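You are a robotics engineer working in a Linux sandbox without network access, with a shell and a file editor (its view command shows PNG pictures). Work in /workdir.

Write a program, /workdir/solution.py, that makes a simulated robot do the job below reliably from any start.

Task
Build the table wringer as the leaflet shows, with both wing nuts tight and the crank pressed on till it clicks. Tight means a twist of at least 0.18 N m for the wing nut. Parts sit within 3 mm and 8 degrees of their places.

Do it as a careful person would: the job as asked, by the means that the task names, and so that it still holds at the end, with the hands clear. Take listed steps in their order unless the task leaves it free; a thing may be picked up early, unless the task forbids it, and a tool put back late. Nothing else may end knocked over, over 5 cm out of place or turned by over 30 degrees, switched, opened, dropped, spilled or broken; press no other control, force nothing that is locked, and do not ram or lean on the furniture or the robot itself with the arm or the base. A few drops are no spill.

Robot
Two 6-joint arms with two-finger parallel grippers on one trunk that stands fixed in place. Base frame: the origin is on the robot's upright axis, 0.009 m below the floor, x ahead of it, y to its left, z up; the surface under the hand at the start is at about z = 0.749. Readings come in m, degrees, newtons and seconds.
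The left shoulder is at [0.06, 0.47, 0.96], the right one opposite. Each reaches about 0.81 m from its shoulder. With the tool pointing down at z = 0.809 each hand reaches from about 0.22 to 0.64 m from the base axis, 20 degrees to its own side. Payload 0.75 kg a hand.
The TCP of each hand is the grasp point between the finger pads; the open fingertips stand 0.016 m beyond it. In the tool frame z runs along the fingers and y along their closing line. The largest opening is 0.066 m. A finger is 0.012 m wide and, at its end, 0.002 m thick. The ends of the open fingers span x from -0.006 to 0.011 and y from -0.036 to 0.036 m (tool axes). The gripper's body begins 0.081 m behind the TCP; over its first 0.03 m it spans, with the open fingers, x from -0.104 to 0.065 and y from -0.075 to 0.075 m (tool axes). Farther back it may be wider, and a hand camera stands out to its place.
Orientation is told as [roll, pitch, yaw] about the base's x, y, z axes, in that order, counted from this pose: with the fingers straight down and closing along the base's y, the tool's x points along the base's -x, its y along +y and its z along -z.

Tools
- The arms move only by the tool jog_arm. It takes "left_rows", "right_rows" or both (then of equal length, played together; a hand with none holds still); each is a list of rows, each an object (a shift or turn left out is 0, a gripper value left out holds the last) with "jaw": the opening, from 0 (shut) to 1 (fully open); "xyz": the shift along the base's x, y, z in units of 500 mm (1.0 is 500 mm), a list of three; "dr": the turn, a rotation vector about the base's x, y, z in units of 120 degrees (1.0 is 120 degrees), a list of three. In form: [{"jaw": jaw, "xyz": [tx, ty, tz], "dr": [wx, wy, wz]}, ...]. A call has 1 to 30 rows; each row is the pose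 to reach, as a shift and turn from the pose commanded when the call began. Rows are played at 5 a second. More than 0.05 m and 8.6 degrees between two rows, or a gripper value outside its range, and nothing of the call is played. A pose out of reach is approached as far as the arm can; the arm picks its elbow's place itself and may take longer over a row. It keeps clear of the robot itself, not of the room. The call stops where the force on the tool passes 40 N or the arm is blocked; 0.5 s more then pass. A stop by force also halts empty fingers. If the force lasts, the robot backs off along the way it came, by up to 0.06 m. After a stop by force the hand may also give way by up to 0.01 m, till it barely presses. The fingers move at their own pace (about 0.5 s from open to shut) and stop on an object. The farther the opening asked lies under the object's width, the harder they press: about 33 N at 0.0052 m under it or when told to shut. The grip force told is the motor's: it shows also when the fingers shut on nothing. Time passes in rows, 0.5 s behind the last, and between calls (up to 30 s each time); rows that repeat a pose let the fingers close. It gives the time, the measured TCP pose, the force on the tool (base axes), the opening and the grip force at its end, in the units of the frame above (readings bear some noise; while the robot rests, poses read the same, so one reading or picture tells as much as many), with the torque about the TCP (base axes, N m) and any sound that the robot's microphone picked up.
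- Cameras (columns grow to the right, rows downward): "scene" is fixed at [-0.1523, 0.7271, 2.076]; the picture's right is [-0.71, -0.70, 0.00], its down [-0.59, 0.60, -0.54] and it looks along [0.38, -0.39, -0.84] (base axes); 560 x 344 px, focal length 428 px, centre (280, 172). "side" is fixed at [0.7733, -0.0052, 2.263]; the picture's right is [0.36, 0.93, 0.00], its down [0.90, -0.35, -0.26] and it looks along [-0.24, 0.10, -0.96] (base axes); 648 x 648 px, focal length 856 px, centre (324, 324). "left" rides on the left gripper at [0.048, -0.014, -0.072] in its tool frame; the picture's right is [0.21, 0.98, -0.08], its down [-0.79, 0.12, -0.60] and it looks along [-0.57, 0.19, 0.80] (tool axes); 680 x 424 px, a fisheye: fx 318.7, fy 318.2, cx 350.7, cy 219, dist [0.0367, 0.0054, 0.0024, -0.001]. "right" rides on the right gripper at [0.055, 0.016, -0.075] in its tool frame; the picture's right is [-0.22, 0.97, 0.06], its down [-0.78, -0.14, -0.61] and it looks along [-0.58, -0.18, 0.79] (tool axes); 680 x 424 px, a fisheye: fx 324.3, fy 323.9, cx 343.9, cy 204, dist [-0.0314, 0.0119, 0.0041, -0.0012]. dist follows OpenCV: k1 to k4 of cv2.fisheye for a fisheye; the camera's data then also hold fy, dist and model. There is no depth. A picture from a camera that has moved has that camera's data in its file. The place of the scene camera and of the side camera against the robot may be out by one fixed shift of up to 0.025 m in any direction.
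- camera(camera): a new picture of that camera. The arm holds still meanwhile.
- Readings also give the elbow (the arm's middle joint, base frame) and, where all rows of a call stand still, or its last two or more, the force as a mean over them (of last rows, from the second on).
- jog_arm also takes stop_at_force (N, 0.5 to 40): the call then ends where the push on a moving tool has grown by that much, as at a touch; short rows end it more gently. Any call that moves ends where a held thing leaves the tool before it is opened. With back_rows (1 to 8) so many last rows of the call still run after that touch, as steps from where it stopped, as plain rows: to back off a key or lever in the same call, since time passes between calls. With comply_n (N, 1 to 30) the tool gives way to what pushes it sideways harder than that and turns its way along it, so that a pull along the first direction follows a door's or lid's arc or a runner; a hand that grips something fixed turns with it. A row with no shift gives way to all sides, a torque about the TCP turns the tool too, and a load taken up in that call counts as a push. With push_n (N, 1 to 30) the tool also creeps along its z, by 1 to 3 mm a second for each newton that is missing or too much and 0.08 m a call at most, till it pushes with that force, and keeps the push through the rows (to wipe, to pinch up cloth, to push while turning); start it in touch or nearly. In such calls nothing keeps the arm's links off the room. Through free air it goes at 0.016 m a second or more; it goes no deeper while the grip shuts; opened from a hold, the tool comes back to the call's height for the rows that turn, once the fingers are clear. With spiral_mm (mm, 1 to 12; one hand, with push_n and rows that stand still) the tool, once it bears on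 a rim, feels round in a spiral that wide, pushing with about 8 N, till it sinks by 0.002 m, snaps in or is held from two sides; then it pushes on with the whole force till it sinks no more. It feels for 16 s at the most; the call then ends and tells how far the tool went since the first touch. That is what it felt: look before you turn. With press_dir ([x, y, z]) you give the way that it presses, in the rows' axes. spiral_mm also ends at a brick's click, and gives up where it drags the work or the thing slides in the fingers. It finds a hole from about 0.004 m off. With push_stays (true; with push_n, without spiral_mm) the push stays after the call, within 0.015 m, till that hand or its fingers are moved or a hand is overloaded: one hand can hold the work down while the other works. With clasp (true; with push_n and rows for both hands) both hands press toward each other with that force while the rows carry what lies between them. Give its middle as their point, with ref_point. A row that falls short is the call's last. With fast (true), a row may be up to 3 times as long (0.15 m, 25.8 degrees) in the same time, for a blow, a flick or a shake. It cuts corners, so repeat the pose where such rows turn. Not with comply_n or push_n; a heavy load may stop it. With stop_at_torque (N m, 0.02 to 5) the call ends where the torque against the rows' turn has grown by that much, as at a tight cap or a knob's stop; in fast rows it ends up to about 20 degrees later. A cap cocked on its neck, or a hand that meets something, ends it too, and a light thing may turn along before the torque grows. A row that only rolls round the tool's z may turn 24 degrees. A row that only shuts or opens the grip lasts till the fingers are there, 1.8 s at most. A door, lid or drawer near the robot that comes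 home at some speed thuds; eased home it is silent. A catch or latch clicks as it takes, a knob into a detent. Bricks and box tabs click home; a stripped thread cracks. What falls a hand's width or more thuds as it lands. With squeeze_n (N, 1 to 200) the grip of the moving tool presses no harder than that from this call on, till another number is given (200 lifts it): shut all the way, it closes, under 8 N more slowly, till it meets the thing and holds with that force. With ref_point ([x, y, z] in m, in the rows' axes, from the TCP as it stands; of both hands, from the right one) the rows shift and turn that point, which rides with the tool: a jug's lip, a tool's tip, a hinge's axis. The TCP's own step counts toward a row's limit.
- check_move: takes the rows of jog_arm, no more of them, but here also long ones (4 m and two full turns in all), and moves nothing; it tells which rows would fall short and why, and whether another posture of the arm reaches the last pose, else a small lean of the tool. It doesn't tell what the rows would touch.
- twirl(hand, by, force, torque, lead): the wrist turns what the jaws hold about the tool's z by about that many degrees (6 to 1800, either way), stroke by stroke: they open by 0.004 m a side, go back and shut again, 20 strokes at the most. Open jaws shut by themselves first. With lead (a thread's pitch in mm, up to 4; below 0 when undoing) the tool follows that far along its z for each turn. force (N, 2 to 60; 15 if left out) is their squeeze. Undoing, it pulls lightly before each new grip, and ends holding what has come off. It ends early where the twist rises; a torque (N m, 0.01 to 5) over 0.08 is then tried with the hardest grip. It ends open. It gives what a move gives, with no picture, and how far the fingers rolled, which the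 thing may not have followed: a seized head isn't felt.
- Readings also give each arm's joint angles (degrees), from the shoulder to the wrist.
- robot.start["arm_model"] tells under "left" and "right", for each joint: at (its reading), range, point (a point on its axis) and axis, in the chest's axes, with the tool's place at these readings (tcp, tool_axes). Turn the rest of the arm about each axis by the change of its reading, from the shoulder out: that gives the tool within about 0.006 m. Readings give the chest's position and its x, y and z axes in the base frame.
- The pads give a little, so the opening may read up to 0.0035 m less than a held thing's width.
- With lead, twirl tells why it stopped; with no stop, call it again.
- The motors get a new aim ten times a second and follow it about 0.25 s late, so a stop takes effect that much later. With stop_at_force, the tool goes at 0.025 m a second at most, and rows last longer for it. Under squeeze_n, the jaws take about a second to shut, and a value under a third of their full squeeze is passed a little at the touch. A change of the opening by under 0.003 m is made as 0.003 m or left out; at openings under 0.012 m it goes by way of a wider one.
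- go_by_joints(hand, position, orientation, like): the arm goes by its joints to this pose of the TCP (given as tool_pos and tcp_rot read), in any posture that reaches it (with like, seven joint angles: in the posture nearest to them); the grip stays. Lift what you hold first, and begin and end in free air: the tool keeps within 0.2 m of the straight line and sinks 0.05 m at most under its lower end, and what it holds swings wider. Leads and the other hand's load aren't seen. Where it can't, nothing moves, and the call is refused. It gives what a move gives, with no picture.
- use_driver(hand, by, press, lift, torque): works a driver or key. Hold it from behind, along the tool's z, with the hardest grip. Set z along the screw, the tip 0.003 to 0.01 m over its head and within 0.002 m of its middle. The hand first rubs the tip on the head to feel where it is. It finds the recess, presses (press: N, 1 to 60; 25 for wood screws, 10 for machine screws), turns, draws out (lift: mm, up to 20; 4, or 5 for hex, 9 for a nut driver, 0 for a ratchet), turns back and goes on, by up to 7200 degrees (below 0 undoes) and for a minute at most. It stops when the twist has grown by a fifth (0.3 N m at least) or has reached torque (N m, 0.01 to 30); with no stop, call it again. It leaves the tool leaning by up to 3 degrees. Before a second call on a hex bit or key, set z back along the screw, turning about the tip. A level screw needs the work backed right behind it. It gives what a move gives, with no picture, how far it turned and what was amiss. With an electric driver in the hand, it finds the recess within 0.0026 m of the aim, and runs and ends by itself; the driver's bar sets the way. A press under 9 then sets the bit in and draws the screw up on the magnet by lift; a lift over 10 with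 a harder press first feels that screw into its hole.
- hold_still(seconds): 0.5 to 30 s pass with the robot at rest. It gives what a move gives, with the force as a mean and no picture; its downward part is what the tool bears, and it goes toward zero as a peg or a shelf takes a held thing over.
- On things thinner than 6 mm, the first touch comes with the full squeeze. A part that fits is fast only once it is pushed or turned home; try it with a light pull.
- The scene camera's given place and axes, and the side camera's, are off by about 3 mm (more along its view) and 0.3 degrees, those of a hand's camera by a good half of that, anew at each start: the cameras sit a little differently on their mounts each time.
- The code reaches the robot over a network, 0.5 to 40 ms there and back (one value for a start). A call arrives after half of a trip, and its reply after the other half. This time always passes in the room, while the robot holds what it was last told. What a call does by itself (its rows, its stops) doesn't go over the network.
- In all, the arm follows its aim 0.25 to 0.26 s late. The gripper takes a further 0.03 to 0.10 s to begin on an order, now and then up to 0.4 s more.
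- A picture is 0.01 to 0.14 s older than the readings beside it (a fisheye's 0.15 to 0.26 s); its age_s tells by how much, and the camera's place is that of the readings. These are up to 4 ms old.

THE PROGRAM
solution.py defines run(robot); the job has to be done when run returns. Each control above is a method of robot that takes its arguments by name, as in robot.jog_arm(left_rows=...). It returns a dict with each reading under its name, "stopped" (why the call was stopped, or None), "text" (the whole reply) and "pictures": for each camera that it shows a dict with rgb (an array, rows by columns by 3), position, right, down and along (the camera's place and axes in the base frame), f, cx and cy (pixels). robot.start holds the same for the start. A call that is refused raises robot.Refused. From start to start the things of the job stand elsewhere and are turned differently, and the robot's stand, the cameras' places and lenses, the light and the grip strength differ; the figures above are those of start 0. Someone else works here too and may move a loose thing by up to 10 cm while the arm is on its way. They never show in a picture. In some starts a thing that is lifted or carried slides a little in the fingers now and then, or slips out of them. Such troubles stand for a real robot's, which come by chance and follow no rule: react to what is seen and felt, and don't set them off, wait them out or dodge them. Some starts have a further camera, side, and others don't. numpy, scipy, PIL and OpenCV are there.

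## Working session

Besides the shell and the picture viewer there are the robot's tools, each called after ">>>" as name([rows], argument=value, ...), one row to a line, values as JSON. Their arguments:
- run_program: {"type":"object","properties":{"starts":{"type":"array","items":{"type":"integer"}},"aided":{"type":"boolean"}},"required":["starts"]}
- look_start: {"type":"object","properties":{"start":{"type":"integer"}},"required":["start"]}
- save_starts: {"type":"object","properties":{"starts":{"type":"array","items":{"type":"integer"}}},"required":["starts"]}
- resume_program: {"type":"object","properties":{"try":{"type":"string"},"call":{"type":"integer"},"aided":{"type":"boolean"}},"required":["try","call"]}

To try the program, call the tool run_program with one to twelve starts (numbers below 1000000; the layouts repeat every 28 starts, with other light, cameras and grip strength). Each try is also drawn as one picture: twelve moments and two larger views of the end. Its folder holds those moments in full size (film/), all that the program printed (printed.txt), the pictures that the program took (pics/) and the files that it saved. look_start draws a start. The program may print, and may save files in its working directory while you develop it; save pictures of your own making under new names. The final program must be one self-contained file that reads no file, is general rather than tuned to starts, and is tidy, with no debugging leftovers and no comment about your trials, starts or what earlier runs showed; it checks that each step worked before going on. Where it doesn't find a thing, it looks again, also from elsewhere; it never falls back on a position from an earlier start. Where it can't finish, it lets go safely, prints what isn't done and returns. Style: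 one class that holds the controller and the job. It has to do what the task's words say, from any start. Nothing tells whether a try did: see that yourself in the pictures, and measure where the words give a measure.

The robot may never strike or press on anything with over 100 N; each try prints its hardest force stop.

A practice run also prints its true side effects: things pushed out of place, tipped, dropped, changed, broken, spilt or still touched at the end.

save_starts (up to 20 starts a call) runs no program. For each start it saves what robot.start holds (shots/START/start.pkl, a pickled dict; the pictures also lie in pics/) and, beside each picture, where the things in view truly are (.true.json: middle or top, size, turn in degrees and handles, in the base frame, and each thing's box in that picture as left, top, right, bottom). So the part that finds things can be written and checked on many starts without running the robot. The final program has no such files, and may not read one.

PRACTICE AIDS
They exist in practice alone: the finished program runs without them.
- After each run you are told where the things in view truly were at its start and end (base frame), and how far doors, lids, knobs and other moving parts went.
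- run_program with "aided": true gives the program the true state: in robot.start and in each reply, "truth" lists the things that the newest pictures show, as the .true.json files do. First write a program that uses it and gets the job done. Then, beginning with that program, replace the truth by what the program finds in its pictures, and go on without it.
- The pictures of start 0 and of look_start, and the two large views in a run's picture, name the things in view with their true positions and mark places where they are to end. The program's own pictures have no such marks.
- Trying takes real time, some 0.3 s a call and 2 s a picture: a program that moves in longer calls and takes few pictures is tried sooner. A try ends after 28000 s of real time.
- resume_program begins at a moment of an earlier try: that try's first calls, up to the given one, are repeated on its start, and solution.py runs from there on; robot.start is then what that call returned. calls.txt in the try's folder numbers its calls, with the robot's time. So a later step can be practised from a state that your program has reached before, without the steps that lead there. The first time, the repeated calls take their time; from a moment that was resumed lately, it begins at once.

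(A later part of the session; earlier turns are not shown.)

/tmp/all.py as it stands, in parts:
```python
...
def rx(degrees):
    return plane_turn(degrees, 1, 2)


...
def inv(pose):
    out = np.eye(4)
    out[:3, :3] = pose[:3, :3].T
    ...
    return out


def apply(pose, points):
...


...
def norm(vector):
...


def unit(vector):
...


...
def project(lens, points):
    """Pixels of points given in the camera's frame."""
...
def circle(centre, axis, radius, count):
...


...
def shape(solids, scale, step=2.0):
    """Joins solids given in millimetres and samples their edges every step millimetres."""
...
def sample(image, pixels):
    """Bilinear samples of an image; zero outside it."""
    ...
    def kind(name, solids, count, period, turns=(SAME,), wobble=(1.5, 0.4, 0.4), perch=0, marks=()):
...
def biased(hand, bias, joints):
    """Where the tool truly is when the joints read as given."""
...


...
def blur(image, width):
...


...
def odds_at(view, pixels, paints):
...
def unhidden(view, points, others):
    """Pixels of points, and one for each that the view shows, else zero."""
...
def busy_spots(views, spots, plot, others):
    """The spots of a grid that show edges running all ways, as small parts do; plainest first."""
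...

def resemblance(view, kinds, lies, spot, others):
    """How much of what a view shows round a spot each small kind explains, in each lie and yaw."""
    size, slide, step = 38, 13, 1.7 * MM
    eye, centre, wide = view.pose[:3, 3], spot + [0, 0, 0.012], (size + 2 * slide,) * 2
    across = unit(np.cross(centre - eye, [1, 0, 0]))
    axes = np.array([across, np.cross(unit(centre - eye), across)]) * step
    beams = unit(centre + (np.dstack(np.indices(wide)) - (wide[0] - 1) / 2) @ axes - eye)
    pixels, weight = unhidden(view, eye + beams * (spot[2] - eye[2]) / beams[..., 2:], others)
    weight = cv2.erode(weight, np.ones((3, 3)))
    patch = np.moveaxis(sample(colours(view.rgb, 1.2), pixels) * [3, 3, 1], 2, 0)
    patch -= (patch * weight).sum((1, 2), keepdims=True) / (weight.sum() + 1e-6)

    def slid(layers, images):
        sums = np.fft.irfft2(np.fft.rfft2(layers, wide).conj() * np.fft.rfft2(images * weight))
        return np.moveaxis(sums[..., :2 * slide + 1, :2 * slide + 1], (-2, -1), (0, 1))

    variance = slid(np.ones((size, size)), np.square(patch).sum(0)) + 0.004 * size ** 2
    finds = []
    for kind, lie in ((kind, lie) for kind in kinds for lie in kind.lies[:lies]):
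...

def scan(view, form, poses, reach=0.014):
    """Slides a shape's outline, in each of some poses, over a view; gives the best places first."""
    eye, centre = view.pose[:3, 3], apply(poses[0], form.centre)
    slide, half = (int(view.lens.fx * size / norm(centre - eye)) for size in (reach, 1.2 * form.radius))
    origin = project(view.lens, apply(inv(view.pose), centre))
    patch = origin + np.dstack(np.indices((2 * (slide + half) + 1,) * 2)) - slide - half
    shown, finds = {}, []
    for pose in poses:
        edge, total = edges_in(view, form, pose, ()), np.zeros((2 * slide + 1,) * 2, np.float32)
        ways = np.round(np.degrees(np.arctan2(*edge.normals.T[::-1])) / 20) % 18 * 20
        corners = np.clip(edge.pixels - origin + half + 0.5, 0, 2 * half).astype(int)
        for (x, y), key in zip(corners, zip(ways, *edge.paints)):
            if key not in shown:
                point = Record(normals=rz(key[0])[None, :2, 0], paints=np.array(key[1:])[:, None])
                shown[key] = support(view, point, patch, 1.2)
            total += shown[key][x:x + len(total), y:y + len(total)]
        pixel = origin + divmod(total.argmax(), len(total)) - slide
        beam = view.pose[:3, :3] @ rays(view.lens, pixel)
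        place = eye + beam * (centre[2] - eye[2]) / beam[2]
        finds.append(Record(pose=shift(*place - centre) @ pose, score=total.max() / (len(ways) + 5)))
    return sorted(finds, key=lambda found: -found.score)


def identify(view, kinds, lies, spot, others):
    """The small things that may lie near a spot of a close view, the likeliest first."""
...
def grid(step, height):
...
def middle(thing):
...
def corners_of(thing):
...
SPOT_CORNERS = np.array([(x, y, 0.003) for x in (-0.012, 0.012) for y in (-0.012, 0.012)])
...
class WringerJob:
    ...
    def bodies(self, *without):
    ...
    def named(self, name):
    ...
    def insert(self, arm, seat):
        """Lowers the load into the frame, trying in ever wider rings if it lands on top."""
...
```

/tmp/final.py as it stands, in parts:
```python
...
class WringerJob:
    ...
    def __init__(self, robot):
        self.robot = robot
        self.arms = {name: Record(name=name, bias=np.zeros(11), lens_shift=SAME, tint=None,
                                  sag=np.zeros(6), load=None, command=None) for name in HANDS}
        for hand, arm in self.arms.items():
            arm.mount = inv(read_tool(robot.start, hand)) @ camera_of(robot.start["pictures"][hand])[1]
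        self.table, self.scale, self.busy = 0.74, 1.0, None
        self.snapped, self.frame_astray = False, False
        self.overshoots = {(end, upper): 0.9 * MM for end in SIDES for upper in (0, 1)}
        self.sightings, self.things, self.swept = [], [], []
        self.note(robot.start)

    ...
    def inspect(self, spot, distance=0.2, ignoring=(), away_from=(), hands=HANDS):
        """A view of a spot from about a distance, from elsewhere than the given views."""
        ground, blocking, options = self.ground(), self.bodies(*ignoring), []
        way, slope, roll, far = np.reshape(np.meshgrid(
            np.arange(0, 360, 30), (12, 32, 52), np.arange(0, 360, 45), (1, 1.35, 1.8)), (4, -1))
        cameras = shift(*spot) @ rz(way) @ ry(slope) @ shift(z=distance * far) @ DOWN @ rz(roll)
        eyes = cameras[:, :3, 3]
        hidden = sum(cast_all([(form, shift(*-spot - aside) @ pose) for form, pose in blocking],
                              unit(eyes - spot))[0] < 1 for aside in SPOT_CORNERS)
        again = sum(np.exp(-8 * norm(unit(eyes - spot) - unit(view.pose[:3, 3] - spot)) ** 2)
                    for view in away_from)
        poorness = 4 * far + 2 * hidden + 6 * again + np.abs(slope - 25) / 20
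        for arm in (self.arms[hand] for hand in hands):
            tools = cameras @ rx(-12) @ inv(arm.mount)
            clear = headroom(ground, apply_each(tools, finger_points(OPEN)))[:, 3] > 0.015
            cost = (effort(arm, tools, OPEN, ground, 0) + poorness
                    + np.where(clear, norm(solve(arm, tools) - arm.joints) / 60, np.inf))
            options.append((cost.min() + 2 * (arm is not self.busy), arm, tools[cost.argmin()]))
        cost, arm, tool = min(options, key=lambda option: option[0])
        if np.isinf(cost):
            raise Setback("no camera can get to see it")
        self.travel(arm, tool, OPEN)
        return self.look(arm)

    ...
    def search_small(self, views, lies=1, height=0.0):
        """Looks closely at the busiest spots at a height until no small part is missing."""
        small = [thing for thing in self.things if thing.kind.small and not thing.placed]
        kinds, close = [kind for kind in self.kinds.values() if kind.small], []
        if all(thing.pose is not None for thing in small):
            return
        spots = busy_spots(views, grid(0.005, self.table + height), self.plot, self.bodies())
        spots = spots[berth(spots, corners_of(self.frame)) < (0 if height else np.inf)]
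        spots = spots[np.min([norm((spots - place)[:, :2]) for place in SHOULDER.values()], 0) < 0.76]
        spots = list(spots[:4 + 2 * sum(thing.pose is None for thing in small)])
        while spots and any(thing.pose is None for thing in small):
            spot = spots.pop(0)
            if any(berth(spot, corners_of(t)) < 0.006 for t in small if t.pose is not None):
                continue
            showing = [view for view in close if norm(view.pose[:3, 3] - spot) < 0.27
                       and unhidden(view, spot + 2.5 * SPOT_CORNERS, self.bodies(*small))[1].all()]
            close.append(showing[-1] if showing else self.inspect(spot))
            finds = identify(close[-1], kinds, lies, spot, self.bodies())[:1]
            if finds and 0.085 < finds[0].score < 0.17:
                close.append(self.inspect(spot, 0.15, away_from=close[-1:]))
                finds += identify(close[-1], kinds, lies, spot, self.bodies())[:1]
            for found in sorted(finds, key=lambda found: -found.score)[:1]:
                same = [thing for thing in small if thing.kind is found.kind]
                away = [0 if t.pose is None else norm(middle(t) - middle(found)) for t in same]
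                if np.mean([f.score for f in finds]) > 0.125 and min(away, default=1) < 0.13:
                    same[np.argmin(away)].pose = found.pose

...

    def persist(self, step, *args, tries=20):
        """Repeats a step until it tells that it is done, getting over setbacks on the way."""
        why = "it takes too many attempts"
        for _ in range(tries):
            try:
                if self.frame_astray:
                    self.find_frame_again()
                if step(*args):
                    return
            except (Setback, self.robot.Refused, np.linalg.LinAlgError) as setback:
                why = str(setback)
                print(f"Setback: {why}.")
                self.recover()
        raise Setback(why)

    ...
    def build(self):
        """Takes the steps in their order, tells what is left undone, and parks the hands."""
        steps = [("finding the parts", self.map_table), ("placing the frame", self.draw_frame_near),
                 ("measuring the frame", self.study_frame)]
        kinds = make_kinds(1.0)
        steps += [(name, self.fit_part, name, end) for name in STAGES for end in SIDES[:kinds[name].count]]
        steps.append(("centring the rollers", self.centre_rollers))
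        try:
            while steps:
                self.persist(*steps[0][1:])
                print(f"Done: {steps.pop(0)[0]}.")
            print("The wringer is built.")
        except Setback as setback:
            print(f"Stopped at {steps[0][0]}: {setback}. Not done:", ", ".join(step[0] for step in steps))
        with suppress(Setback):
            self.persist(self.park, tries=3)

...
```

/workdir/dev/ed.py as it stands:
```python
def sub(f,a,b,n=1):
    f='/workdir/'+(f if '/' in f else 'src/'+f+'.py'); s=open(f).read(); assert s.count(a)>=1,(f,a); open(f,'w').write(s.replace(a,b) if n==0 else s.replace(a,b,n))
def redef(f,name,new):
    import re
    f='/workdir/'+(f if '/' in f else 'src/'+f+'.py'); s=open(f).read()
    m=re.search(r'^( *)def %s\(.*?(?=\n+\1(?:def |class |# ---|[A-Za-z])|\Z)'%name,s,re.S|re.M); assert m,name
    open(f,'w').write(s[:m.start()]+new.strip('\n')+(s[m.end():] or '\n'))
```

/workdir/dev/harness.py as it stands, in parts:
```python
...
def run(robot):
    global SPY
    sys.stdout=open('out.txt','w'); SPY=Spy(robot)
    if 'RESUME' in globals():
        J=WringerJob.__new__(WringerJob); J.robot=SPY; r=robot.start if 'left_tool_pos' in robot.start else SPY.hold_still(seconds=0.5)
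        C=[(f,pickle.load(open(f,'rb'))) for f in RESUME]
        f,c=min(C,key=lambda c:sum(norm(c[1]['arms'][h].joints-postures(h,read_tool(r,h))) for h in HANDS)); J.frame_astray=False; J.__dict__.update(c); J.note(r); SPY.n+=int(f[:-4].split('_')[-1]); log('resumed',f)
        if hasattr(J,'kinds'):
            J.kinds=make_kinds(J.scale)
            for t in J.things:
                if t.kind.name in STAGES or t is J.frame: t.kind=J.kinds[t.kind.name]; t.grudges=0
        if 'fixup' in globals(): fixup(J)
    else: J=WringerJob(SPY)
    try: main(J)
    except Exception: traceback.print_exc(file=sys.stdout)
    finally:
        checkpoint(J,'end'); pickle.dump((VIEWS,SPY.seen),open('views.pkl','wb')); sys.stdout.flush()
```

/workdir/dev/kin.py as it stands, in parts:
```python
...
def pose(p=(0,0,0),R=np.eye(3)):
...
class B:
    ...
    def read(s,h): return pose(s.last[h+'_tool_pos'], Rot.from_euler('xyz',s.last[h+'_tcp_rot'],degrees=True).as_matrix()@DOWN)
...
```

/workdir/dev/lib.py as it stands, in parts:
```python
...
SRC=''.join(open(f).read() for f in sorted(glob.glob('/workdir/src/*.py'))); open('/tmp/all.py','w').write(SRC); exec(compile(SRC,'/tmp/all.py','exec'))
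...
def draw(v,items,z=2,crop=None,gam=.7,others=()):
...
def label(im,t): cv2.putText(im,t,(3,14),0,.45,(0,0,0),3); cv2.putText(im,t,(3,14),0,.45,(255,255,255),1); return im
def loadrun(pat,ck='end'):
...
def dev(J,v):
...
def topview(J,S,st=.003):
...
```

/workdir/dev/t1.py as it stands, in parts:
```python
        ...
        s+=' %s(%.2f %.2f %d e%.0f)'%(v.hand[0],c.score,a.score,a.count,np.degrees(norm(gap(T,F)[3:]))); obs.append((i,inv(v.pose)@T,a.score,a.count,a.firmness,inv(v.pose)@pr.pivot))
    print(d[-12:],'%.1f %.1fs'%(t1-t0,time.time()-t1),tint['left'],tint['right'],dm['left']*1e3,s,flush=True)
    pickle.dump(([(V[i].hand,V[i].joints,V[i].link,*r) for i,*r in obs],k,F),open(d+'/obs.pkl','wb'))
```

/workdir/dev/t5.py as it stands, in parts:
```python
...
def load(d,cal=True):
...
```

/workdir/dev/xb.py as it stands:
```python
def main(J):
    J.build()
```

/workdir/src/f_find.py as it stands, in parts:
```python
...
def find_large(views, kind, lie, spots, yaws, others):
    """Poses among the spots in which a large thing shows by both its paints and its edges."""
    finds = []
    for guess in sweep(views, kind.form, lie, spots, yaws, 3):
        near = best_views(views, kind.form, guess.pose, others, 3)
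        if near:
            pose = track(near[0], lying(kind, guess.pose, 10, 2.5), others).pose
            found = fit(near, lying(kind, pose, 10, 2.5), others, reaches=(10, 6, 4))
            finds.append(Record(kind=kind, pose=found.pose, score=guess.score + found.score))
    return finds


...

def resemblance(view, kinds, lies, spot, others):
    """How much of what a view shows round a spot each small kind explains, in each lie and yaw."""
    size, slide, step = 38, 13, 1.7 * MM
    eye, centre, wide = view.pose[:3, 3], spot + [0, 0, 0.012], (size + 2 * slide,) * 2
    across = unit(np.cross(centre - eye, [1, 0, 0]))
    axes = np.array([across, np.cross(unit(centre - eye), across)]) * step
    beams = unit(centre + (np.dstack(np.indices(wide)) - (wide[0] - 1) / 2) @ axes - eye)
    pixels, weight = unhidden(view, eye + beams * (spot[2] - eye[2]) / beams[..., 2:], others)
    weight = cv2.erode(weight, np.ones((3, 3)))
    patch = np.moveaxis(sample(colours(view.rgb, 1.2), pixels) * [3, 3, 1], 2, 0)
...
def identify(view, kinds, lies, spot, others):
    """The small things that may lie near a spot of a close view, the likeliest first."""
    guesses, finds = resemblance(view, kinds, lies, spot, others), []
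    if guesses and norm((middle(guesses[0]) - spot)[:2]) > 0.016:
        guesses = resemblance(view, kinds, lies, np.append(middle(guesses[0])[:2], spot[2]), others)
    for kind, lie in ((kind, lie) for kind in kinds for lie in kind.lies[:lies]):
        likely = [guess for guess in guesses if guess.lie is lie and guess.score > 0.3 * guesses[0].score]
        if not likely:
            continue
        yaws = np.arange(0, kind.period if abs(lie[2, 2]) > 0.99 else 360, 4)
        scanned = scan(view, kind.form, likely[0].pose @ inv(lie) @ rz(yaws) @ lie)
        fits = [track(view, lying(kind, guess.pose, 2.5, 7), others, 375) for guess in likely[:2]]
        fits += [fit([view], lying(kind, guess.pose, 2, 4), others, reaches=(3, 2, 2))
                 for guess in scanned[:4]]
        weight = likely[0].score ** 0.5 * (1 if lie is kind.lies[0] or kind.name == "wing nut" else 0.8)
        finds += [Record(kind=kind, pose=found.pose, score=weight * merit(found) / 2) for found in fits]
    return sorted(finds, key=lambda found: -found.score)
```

```bash
cd /workdir/dev; cat > q35.py <<'EOF'
from lib import *
J,V,seen=loadrun('071_start208','plac')
print([(t.kind.name[:4],None if t.pose is None else (middle(t)[:2]*1e3).astype(int).tolist()) for t in J.things])
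S=[dev(J,v) for v in V[:14]]
P=np.array([.578,-.191,J.table])
big=[t for t in J.things if getattr(t.kind,'small',0)]
sp=busy_spots(S,grid(.005,J.table),J.plot,J.bodies(*big)); print((sp[:22,:2]*1e3).astype(int).tolist())
ims=[]
for v in V[14:]:
    T=biased(v.hand,v.bias,v.joints)@J.arms[v.hand].mount; q=apply(inv(T),P)
    if norm(q)<.3 and q[2]/norm(q)>.85 and v.n<778:
        dev(J,v); f=identify(v,[k for k in J.kinds.values() if k.small],2,P,J.bodies())
        print(v.n,v.hand,'d %.2f'%norm(q),[(x.kind.name[:4],round(x.score,3)) for x in f[:3]])
        if f: ims.append(label(draw(v,[(f[0].kind.form,f[0].pose)],3,(250,250)),str(v.n)))
while len(ims)%5: ims.append(ims[0]*0)
cv2.imwrite('/tmp/t.jpg',np.vstack([np.hstack(ims[i:i+5]) for i in range(0,len(ims),5)])); cv2.imwrite('/tmp/u.jpg',cv2.resize(topview(J,S),None,fx=2,fy=2))
EOF
python q35.py
```

```text
[('fram', [562, 269]), ('leaf', [749, -175]), ('bar', [625, 678]), ('grey', [363, 277]), ('pan', [634, 559]), ('crea', [437, 270]), ('rest', [399, 279]), ('cran', [487, -13]), ('buff', [570, 778]), ('buff', [572, 89]), ('bras', [359, -163]), ('bras', [703, 203]), ('bear', [500, 496]), ('bear', [485, -258]), ('wing', [391, -24]), ('wing', None)]
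[[355, -174], [570, 775], [690, 200], [500, 505], [570, 90], [475, -255], [390, -24], [575, -189], [895, 830], [895, 690], [360, 440], [895, 745], [420, 444], [725, 785], [435, 30], [540, 440], [470, 665], [525, 595], [375, 490], [515, 685], [675, 740], [710, 640]]
58 right d 0.28 [('wing', np.float64(0.126)), ('wing', np.float64(0.124)), ('wing', np.float64(0.12))]
64 right d 0.20 [('wing', np.float64(0.162)), ('wing', np.float64(0.153)), ('wing', np.float64(0.149))]
66 right d 0.15 [('bear', np.float64(0.055)), ('bear', np.float64(0.054)), ('bear', np.float64(0.053))]
90 right d 0.20 [('bear', np.float64(0.071)), ('bear', np.float64(0.069)), ('bear', np.float64(0.056))]
560 right d 0.20 [('bear', np.float64(0.075)), ('bear', np.float64(0.062)), ('bear', np.float64(0.061))]
603 right d 0.20 [('bear', np.float64(0.076)), ('bear', np.float64(0.07)), ('bear', np.float64(0.07))]
773 right d 0.20 [('bear', np.float64(0.073)), ('bear', np.float64(0.067)), ('bear', np.float64(0.061))]
775 right d 0.15 [('wing', np.float64(0.17)), ('wing', np.float64(0.169)), ('wing', np.float64(0.165))]
777 right d 0.15 [('wing', np.float64(0.19)), ('wing', np.float64(0.187)), ('wing', np.float64(0.183))]
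```

View /tmp/t.jpg

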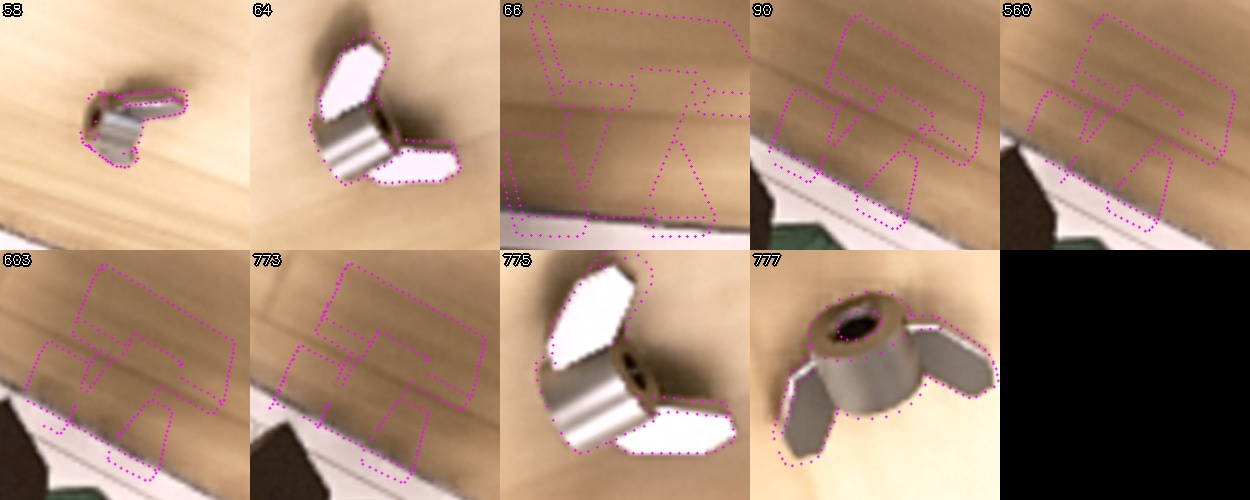

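```bash
cd /workdir/dev; cat > q36.py <<'EOF'
from lib import *
J,V,seen=loadrun('071_start208','plac'); P=np.array([.578,-.191,J.table]); ims=[]
for v in V:
    if v.n in(64,66,90,773):
        dev(J,v); im=v.rgb[...,::-1].copy(); im[v.clear<.5]//=2; p=project(v.lens,apply(inv(v.pose),P)); cv2.circle(im,tuple(p.astype(int).tolist()),30,(255,0,255),1); ims.append(label(im,str(v.n))); print(v.n,v.joints,v.pose[:3,3],unhidden(v,P+2.5*SPOT_CORNERS,J.bodies())[1])
cv2.imwrite('/tmp/t.jpg',np.vstack([np.hstack(ims[i:i+2]) for i in (0,2)])); t=J.named('leaflet')[0]; print(corners_of(t))
EOF
python q36.py; grep -h -o 'wringer leaflet[^;]*' ../runs/071_start208/*.txt | head -2; python - <<'EOF'
import sys; sys.path.insert(0,'/workdir/dev')
from lib import *
V,S=pickle.load(open('/workdir/runs/071_start208/views.pkl','rb')); print([o for _,T in S for o in T if 'leaf' in o['name']][:1])
EOF
```

```text
64 [ 36.09  48.61  55.93 -12.78  75.29  49.52] [ 0.48 -0.14  0.9 ] [1. 1. 1. 1.]
66 [ 19.19  53.53  57.75  18.54  67.62 -26.88] [ 0.53 -0.26  0.86] [1. 1. 1. 1.]
90 [ 29.12  37.57  77.5   -5.48  54.58 -18.37] [ 0.48 -0.24  0.9 ] [1. 1. 1. 1.]
773 [ 29.11  37.92  76.79  -5.51  54.79 -18.26] [ 0.49 -0.24  0.9 ] [1. 1. 1. 1.]
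[[ 0.69  0.03  0.74]
 [ 0.87  0.01  0.74]
 [ 0.83  0.01  0.99]
 [ 0.63 -0.36  0.73]
 [ 0.81 -0.38  0.74]
 [ 0.77 -0.38  0.99]]
[{'name': 'wringer leaflet', 'centre': [0.755, -0.178, 0.859], 'size': [0.401, 0.184, 0.253], 'yaw': -100.0, 'tilt': 0, 'foot_top_z': [0.732, 0.986]}]
```

View /tmp/t.jpg

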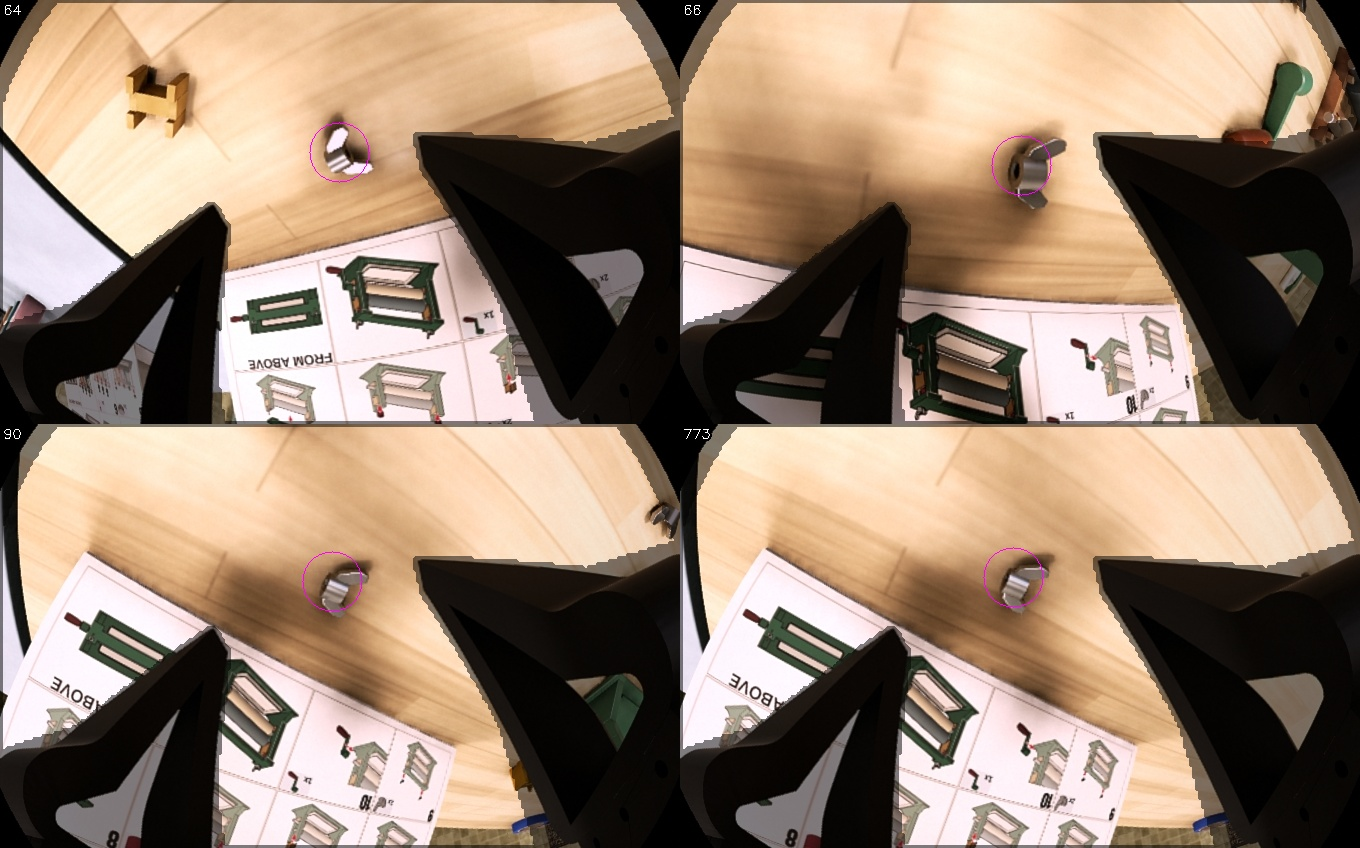

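```bash
cd /workdir/dev; cat > q36.py <<'EOF'
from lib import *
import lib
J,V,seen=loadrun('071_start208','plac'); P=np.array([.575,-.189,J.table]); K=[k for k in J.kinds.values() if k.small]
src=SRC[SRC.index('def resemblance'):SRC.index('def scan(')]
old='patch -= (patch * weight).sum((1, 2), keepdims=True) / (weight.sum() + 1e-6)'
for new in (old,'patch -= [blur(layer * weight, 20) / (blur(weight, 20) + 1e-6) for layer in patch]','patch -= [blur(layer * weight, 12) / (blur(weight, 12) + 1e-6) for layer in patch]'):
  exec(src.replace(old,new),lib.__dict__); print(new)
  for v in V:
    if v.n in(58,64,66,90,773,775):
        dev(J,v); t0=time.time(); g=lib.resemblance(v,K,1,P,J.bodies()); t1=time.time()
        print(v.n,[(k.name[:4],'%.3f'%max([x.score for x in g if x.kind is k],default=0)) for k in K],[(x.kind.name[:4],'%.3f'%x.score) for x in identify(v,K,1,P,J.bodies())[:1]+identify(v,K[3:],1,P,J.bodies())[:1]],'%.1f %.1f'%(t1-t0,time.time()-t1))
EOF
python q36.py; cat ids | head -40
```

```text
patch -= (patch * weight).sum((1, 2), keepdims=True) / (weight.sum() + 1e-6)
58 [('buff', '0.077'), ('bras', '0.150'), ('bear', '0.337'), ('wing', '0.229')] [('wing', '0.126'), ('wing', '0.133')] 0.1 1.4
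64 [('buff', '0.072'), ('bras', '0.155'), ('bear', '0.263'), ('wing', '0.280')] [('wing', '0.156'), ('wing', '0.156')] 0.1 1.6
66 [('buff', '0.110'), ('bras', '0.427'), ('bear', '0.504'), ('wing', '0.225')] [('bear', '0.061'), ('wing', '0.152')] 0.1 1.9
90 [('buff', '0.076'), ('bras', '0.361'), ('bear', '0.360'), ('wing', '0.238')] [('bear', '0.065'), ('wing', '0.135')] 0.1 1.3
773 [('buff', '0.079'), ('bras', '0.366'), ('bear', '0.353'), ('wing', '0.243')] [('bear', '0.074'), ('wing', '0.130')] 0.1 1.3
775 [('buff', '0.075'), ('bras', '0.255'), ('bear', '0.375'), ('wing', '0.305')] [('wing', '0.176'), ('wing', '0.167')] 0.1 2.2
patch -= [blur(layer * weight, 20) / (blur(weight, 20) + 1e-6) for layer in patch]
58 [('buff', '0.082'), ('bras', '0.136'), ('bear', '0.354'), ('wing', '0.248')] [('wing', '0.141'), ('wing', '0.141')] 0.1 1.2
64 [('buff', '0.068'), ('bras', '0.095'), ('bear', '0.258'), ('wing', '0.308')] [('wing', '0.163'), ('wing', '0.163')] 0.1 1.6
66 [('buff', '0.079'), ('bras', '0.279'), ('bear', '0.383'), ('wing', '0.294')] [('wing', '0.163'), ('wing', '0.171')] 0.1 2.4
90 [('buff', '0.069'), ('bras', '0.245'), ('bear', '0.290'), ('wing', '0.309')] [('wing', '0.154'), ('wing', '0.154')] 0.1 1.7
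773 [('buff', '0.072'), ('bras', '0.254'), ('bear', '0.298'), ('wing', '0.315')] [('wing', '0.148'), ('wing', '0.148')] 0.1 1.7
775 [('buff', '0.063'), ('bras', '0.161'), ('bear', '0.292'), ('wing', '0.335')] [('wing', '0.175'), ('wing', '0.175')] 0.1 2.5
patch -= [blur(layer * weight, 12) / (blur(weight, 12) + 1e-6) for layer in patch]
58 [('buff', '0.078'), ('bras', '0.129'), ('bear', '0.343'), ('wing', '0.244')] [('wing', '0.140'), ('wing', '0.140')] 0.1 1.3
64 [('buff', '0.058'), ('bras', '0.083'), ('bear', '0.244'), ('wing', '0.313')] [('wing', '0.165'), ('wing', '0.165')] 0.1 1.3
66 [('buff', '0.079'), ('bras', '0.188'), ('bear', '0.365'), ('wing', '0.322')] [('wing', '0.179'), ('wing', '0.179')] 0.1 2.6
90 [('buff', '0.072'), ('bras', '0.186'), ('bear', '0.310'), ('wing', '0.338')] [('wing', '0.161'), ('wing', '0.161')] 0.1 1.7
773 [('buff', '0.074'), ('bras', '0.194'), ('bear', '0.317'), ('wing', '0.342')] [('wing', '0.154'), ('wing', '0.154')] 0.1 1.6
775 [('buff', '0.051'), ('bras', '0.108'), ('bear', '0.241'), ('wing', '0.338')] [('wing', '0.176'), ('wing', '0.176')] 0.1 2.4cat: ids: Is a directory
```

```bash
cd /workdir/dev; cp ../src/f_find.py /tmp/f_find_old.py; python - <<'EOF'
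from ed import *
sub('f_find','    patch -= (patch * weight).sum((1, 2), keepdims=True) / (weight.sum() + 1e-6)','    patch -= [blur(layer * weight, 16) / (blur(weight, 16) + 1e-6) for layer in patch]   # broad shadows')
sub('f_find','def resemblance(view, kinds, lies, spot, others):','def resemblance(view, kind, lies, spot, others):')
sub('f_find','round a spot each small kind explains','round a spot a small kind explains')
sub('f_find','''    finds = []
    for kind, lie in ((kind, lie) for kind in kinds for lie in kind.lies[:lies]):
        odds = odds_at(view, pixels, kind.form.paints[0])
''','''    finds, odds = [], odds_at(view, pixels, kind.form.paints[0])
    for lie in kind.lies[:lies]:
''')
sub('f_find','''    guesses, finds = resemblance(view, kinds, lies, spot, others), []
    if guesses and norm((middle(guesses[0]) - spot)[:2]) > 0.016:
        guesses = resemblance(view, kinds, lies, np.append(middle(guesses[0])[:2], spot[2]), others)
    for kind, lie in ((kind, lie) for kind in kinds for lie in kind.lies[:lies]):
        likely = [guess for guess in guesses if guess.lie is lie and guess.score > 0.3 * guesses[0].score]
''','''    guesses, finds = [], []
    for kind in kinds:
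        near = resemblance(view, kind, lies, spot, others)
        if near and norm((middle(near[0]) - spot)[:2]) > 0.016:
            near = resemblance(view, kind, lies, np.append(middle(near[0])[:2], spot[2]), others)
        guesses += near
    least = 0.3 * max((guess.score for guess in guesses), default=0)
    for kind, lie in ((kind, lie) for kind in kinds for lie in kind.lies[:lies]):
        likely = [guess for guess in guesses if guess.lie is lie and guess.score > least]
''')
EOF
cat > q37.py <<'EOF'
from lib import *
import lib
O=dict(lib.__dict__); exec(open('/tmp/f_find_old.py').read(),O); R=np.random.default_rng(0)
TN={'buffer':'buffer','brass block':'brass','wing nut':'nut','bearing':'bearing'}
for d in sys.argv[1:]:
    J,V,seen=loadrun(os.path.basename(d),'plac'); K=[k for k in J.kinds.values() if k.small]; N=int(glob.glob(d+'/ck_plac*')[0][:-4].split('_')[-1])
    oth=J.bodies(*[t for t in J.things if t.kind.small]); T=[(k,np.array(o['centre'])) for o in seen[0][1] for k in TN if TN[k] in o['name']]; C=[]
    for v in V[14:]:
        if v.n>N: break
        P=biased(v.hand,v.bias,v.joints)@J.arms[v.hand].mount; b=(P@rx(12))[:3,2]; s=P[:3,3]+b*(J.table-P[2,3])/b[2]
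        if norm(s-P[:3,3])>.3 or b[2]>-.3: continue
        k,c=min(T,key=lambda t:norm((t[1]-s)[:2]))
        if norm((c-s)[:2])<.025: C.append((v,k,s))
    for i in R.permutation(len(C))[:4]:
        v,k,s=C[i]; dev(J,v); s2=np.append(biased(v.hand,v.bias,v.joints)[:2,3]+R.normal(0,.03,2),J.table)
        for k,s in [(k,s)]+([('none',s2)] if min(norm((t[1]-s2)[:2]) for t in T)>.065 else []):
            print(d[-3:],v.n,k[:4],*['%s %.3f'%((f[0].kind.name[:4],f[0].score) if f else ('none',0)) for f in (O['identify'](v,K,1,s,oth),identify(v,K,1,s,oth))],flush=True)
EOF
time (python q37.py ../runs/071* ../runs/066* > /tmp/o0.txt & python q37.py ../runs/070* ../runs/067* > /tmp/o1.txt; wait); cat /tmp/o0.txt /tmp/o1.txt | python -c "
import sys,numpy as np
L=[l.split() for l in sys.stdin]
for k in ('buff','bras','bear','wing','none'):
    M=[l for l in L if l[2]==k]; print(k,len(M),[np.percentile([float(l[i]) for l in M],[0,10,50,90,100]).round(3).tolist() for i in (4,6)])
for l in L:
    if l[2]!='none' and (l[3]!=l[2] or l[5]!=l[2]) or l[2]=='none' and float(l[6])>.09: print(*l)
"
```

```text
buff 26 [[0.435, 0.526, 0.617, 0.659, 0.668], [0.436, 0.524, 0.615, 0.657, 0.668]]
bras 28 [[0.033, 0.248, 0.372, 0.422, 0.482], [0.2, 0.285, 0.37, 0.417, 0.474]]
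bear 26 [[0.091, 0.21, 0.297, 0.382, 0.428], [0.101, 0.202, 0.291, 0.38, 0.427]]
wing 32 [[0.069, 0.158, 0.2, 0.359, 0.597], [0.059, 0.167, 0.21, 0.355, 0.59]]
none 29 [[0.016, 0.021, 0.045, 0.102, 0.28], [0.011, 0.017, 0.036, 0.104, 0.267]]
203 55 none bear 0.110 bear 0.111
121 92 wing buff 0.575 buff 0.575
172 57 none bear 0.048 wing 0.102
172 81 bras wing 0.033 bras 0.385
177 55 wing buff 0.597 buff 0.590
177 95 wing buff 0.575 buff 0.571
140 53 none bras 0.280 bras 0.267
140 51 none wing 0.135 wing 0.119
real	2m25.277s
user	4m40.974s
sys	0m1.002s
```

```bash
cd /workdir/dev; python - <<'EOF'
from ed import *
sub('h_look','''np.abs(slope - 25) / 20
''','''np.abs(slope - 25) / 20
        poorness += np.random.default_rng(self.setbacks).uniform(0, min(self.setbacks // 2, 3), len(eyes))
''')
sub('h_look','''        """A view of a spot from about a distance, from elsewhere than the given views."""''','''        """A view of a spot from about a distance, from elsewhere than the given views.

        The more setbacks a step has met, the more the choice of the viewpoint varies.
        """''')
sub('g_move','self.snapped, self.frame_astray = False, False','self.snapped, self.frame_astray, self.setbacks = False, False, 0')
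sub('l_job','                why = str(setback)\n','                why, self.setbacks = str(setback), self.setbacks + 1\n')
sub('l_job','                self.persist(*steps[0][1:])\n','                self.setbacks = 0\n                self.persist(*steps[0][1:])\n')
sub('l_job','tries=20','tries=26')
sub('h_look','[kind for kind in self.kinds.values() if kind.small], []','list({thing.kind.name: thing.kind for thing in small}.values()), []')
sub('dev/harness.py','J.frame_astray=False;','J.frame_astray=False; J.setbacks=0;')
sub('dev/lib.py','J.dir=d','J.dir=d; J.setbacks=0')
EOF
python final.py /tmp/final.py; ./lo 071_start207 281 350 'frame frame|seated|Setback|Done|lying' | cut -c1-130 | head -22; grep -B3 -A3 'STOP' ../runs/071_start209/out.txt | cut -c1-200
```

```text
2938 lines
no doc: __init__
 0 0 == checkpoint find cpu 0
 281 425 == checkpoint pan1 cpu 88
 281 425 LEG pan left cost 0.7 at [660 415.4 744.7] tilt 15 seat
 286 436 grasp pan [0 -0.7 -1.6 0.1 0.2 -0.2] 
 289 439 load pan s43 w37 n75 [0 0.3 -0.2 0.1 0.6 -0.2] dw -0.1
 292 447 load pan s43 w36 n75 [0 0.2 2.5 -1.3 -0.6 0.5] dw -0.1
 292 447 lineup pan [2.3 -0.5 15.8 -1 0.4 0 ] 
 295 450 load pan s28 w17 n75 [0 -0.2 2 -1.8 1.2 -1.5] dw -0.1
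 295 450 lineup pan [2.7 -0.9 -1.2 -1.3 -1.6 2.4] 
 298 452 load pan s29 w20 n76 [0 -0.1 1.8 -1.3 0.3 -0.3] dw -0.1
 298 452 lineup pan [0.1 -1.1 -2.1 -1.5 -0.3 0.4] 
 299 454 panpath pan [-8.1 -0.9 17.9 -3.7 1.6 -0.1] 
 300 455 panpath pan [-8.1 0 9.3 -3.6 1.6 -0.1] 
 301 457 panpath pan [-7.9 7.1 9.5 -3.5 1.6 -0.6] 
 302 458 panpath pan [12.2 4.7 9 -3.4 1.3 -0.7] 
 303 460 panpath pan [10.4 4 3.9 0.4 -0.3 -0.8] 
 304 462 panpath pan [2.2 6.2 4.1 0.9 -0.2 1.2] 
 305 463 panpath pan [-0.8 5.6 2.6 0.8 -0.1 -1.4] 
 306 464 panpath pan [-0.4 2.2 3 0.2 -0.2 0 ] 
 310 470 SEAT pan [2.1 0.4 -1.6 0.6 0.6 -2.1] [-0.1 3 4.5] tilt 4 yaw 87.0 z [0.74, 0.765]
 312 476 SEAT pan [0.4 3.9 3.4 3 0 -1.5] [-0.1 3 4.5] tilt 4 yaw 87.0 z [0.74, 0.765]
 314 480 SEAT pan [-0.4 3.6 3.7 4.1 0 -1.7] [-0.1 3 4.5] tilt 4 yaw 87.0 z [0.74, 0.765]
 225  346   frame frame s58 w48 n598 [ 1.8  1.7  0.1  0.2  0.2 -0.9] 
 225  346   pull 22 F[-3.6 25.8] sw26 l10 w21 walk[-0.2 -6.4 -1.8] frame [ -5.7 -21.9  -2.1   0.5   0.9  -2.2] 
 226  348   pull 6 F[ 1.9 25.9] sw22 l10 w22 walk[-0.2 -6.4 -1.8] frame [ 10.  -14.6   7.6  -0.7  -2.1  -0.1] 
 227  350   STOP jog_arm stopped in row 5 (left hand): the arm was blocked; the commanded pose is now the measured one
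 227  350   pull 17 F[-3.9 25.7] sw26 l10 w21 walk[-0.2 -6.4 -1.8] frame [ -5.9 -13.5  -1.3   0.6   1.1  -1.7] 
 231  355   frame frame s60 w57 n642 [-0.5  0.2 -0.2  0.1  0.1 -0.5] 
 231  355   pulled frame [ 34.3   1.7   0.    0.    0.  -15.6] 
```

```bash
cd /workdir/dev; cat > q38.py <<'EOF'
from lib import *
ims=[]
for d in sorted(glob.glob('../runs/07[01]*')):
    J,V,seen=loadrun(os.path.basename(d),'plac'); t=J.named('leaflet')[0]; c=corners_of(t)
    a,b=np.mgrid[0:1:260j,0:1:440j]; P=c[2]+a[...,None]*(c[0]-c[2])+b[...,None]*(c[5]-c[2])
    def worth(v):
        T=biased(v.hand,v.bias,v.joints)@J.arms[v.hand].mount; q=apply(inv(T),P[::40,::40]); p=project(v.lens,q); ok=(p[...,0]>30)&(p[...,0]<650)&(p[...,1]>0)&(p[...,1]<420)&(q[...,2]/norm(q)>.55)
        n=unit(np.cross(c[0]-c[2],c[5]-c[2])); return (ok*np.abs(unit(P[::40,::40]-T[:3,3])@n)/norm(q)**2)
    W=np.array([worth(v) for v in V]); idx=set(np.argsort(-W.reshape(len(V),-1),0)[:2].ravel().tolist())
    best=np.zeros(P.shape[:2]); im=np.zeros((*P.shape[:2],3),np.uint8); n=unit(np.cross(c[0]-c[2],c[5]-c[2]))
    for i in idx|set(range(14)):
        v=dev(J,V[i]); px,sh=unhidden(v,P,()); w=sh*np.abs(unit(P-v.pose[:3,3])@n)/norm(P-v.pose[:3,3])**2; m=w>best*1.2; im[m]=sample(v.rgb,px)[m]; best[m]=w[m]
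    ims.append((np.percentile(best,25),label(np.ascontiguousarray(im[...,::-1]),d[-3:])))
ims=[i for _,i in sorted(ims,key=lambda x:-x[0])[:9]]
cv2.imwrite('/tmp/t.jpg',np.vstack([np.hstack(ims[i:i+3]) for i in (0,3,6)]),[1,92])
EOF
time python q38.py
```

```text
real	0m27.206s
user	0m51.744s
sys	0m0.701s
```

View /tmp/t.jpg

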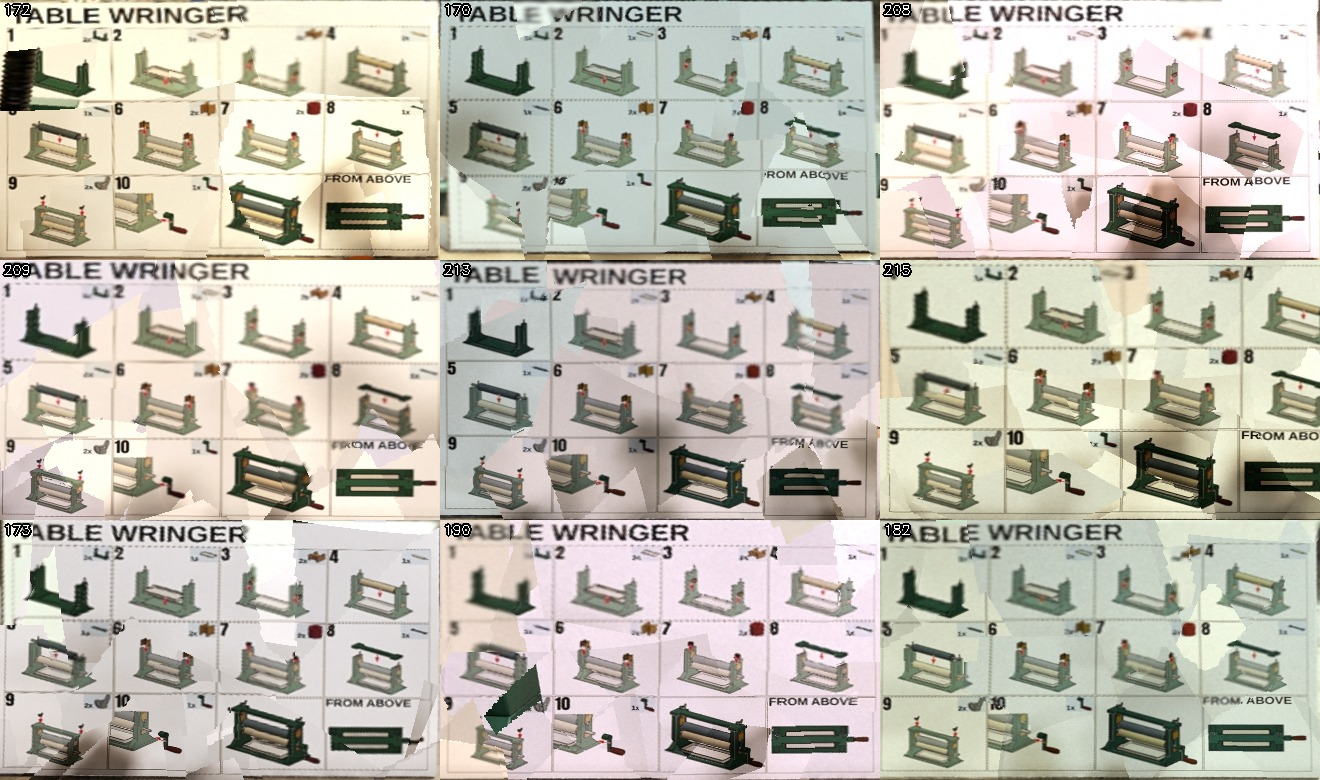

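```bash
cd /workdir/dev; ./mk dev/harness.py dev/xb.py; df -h /workdir | tail -1; du -sh ../runs
```

```text
/dev/vda        252G   17G   65G  21% /
15G	../runs
```

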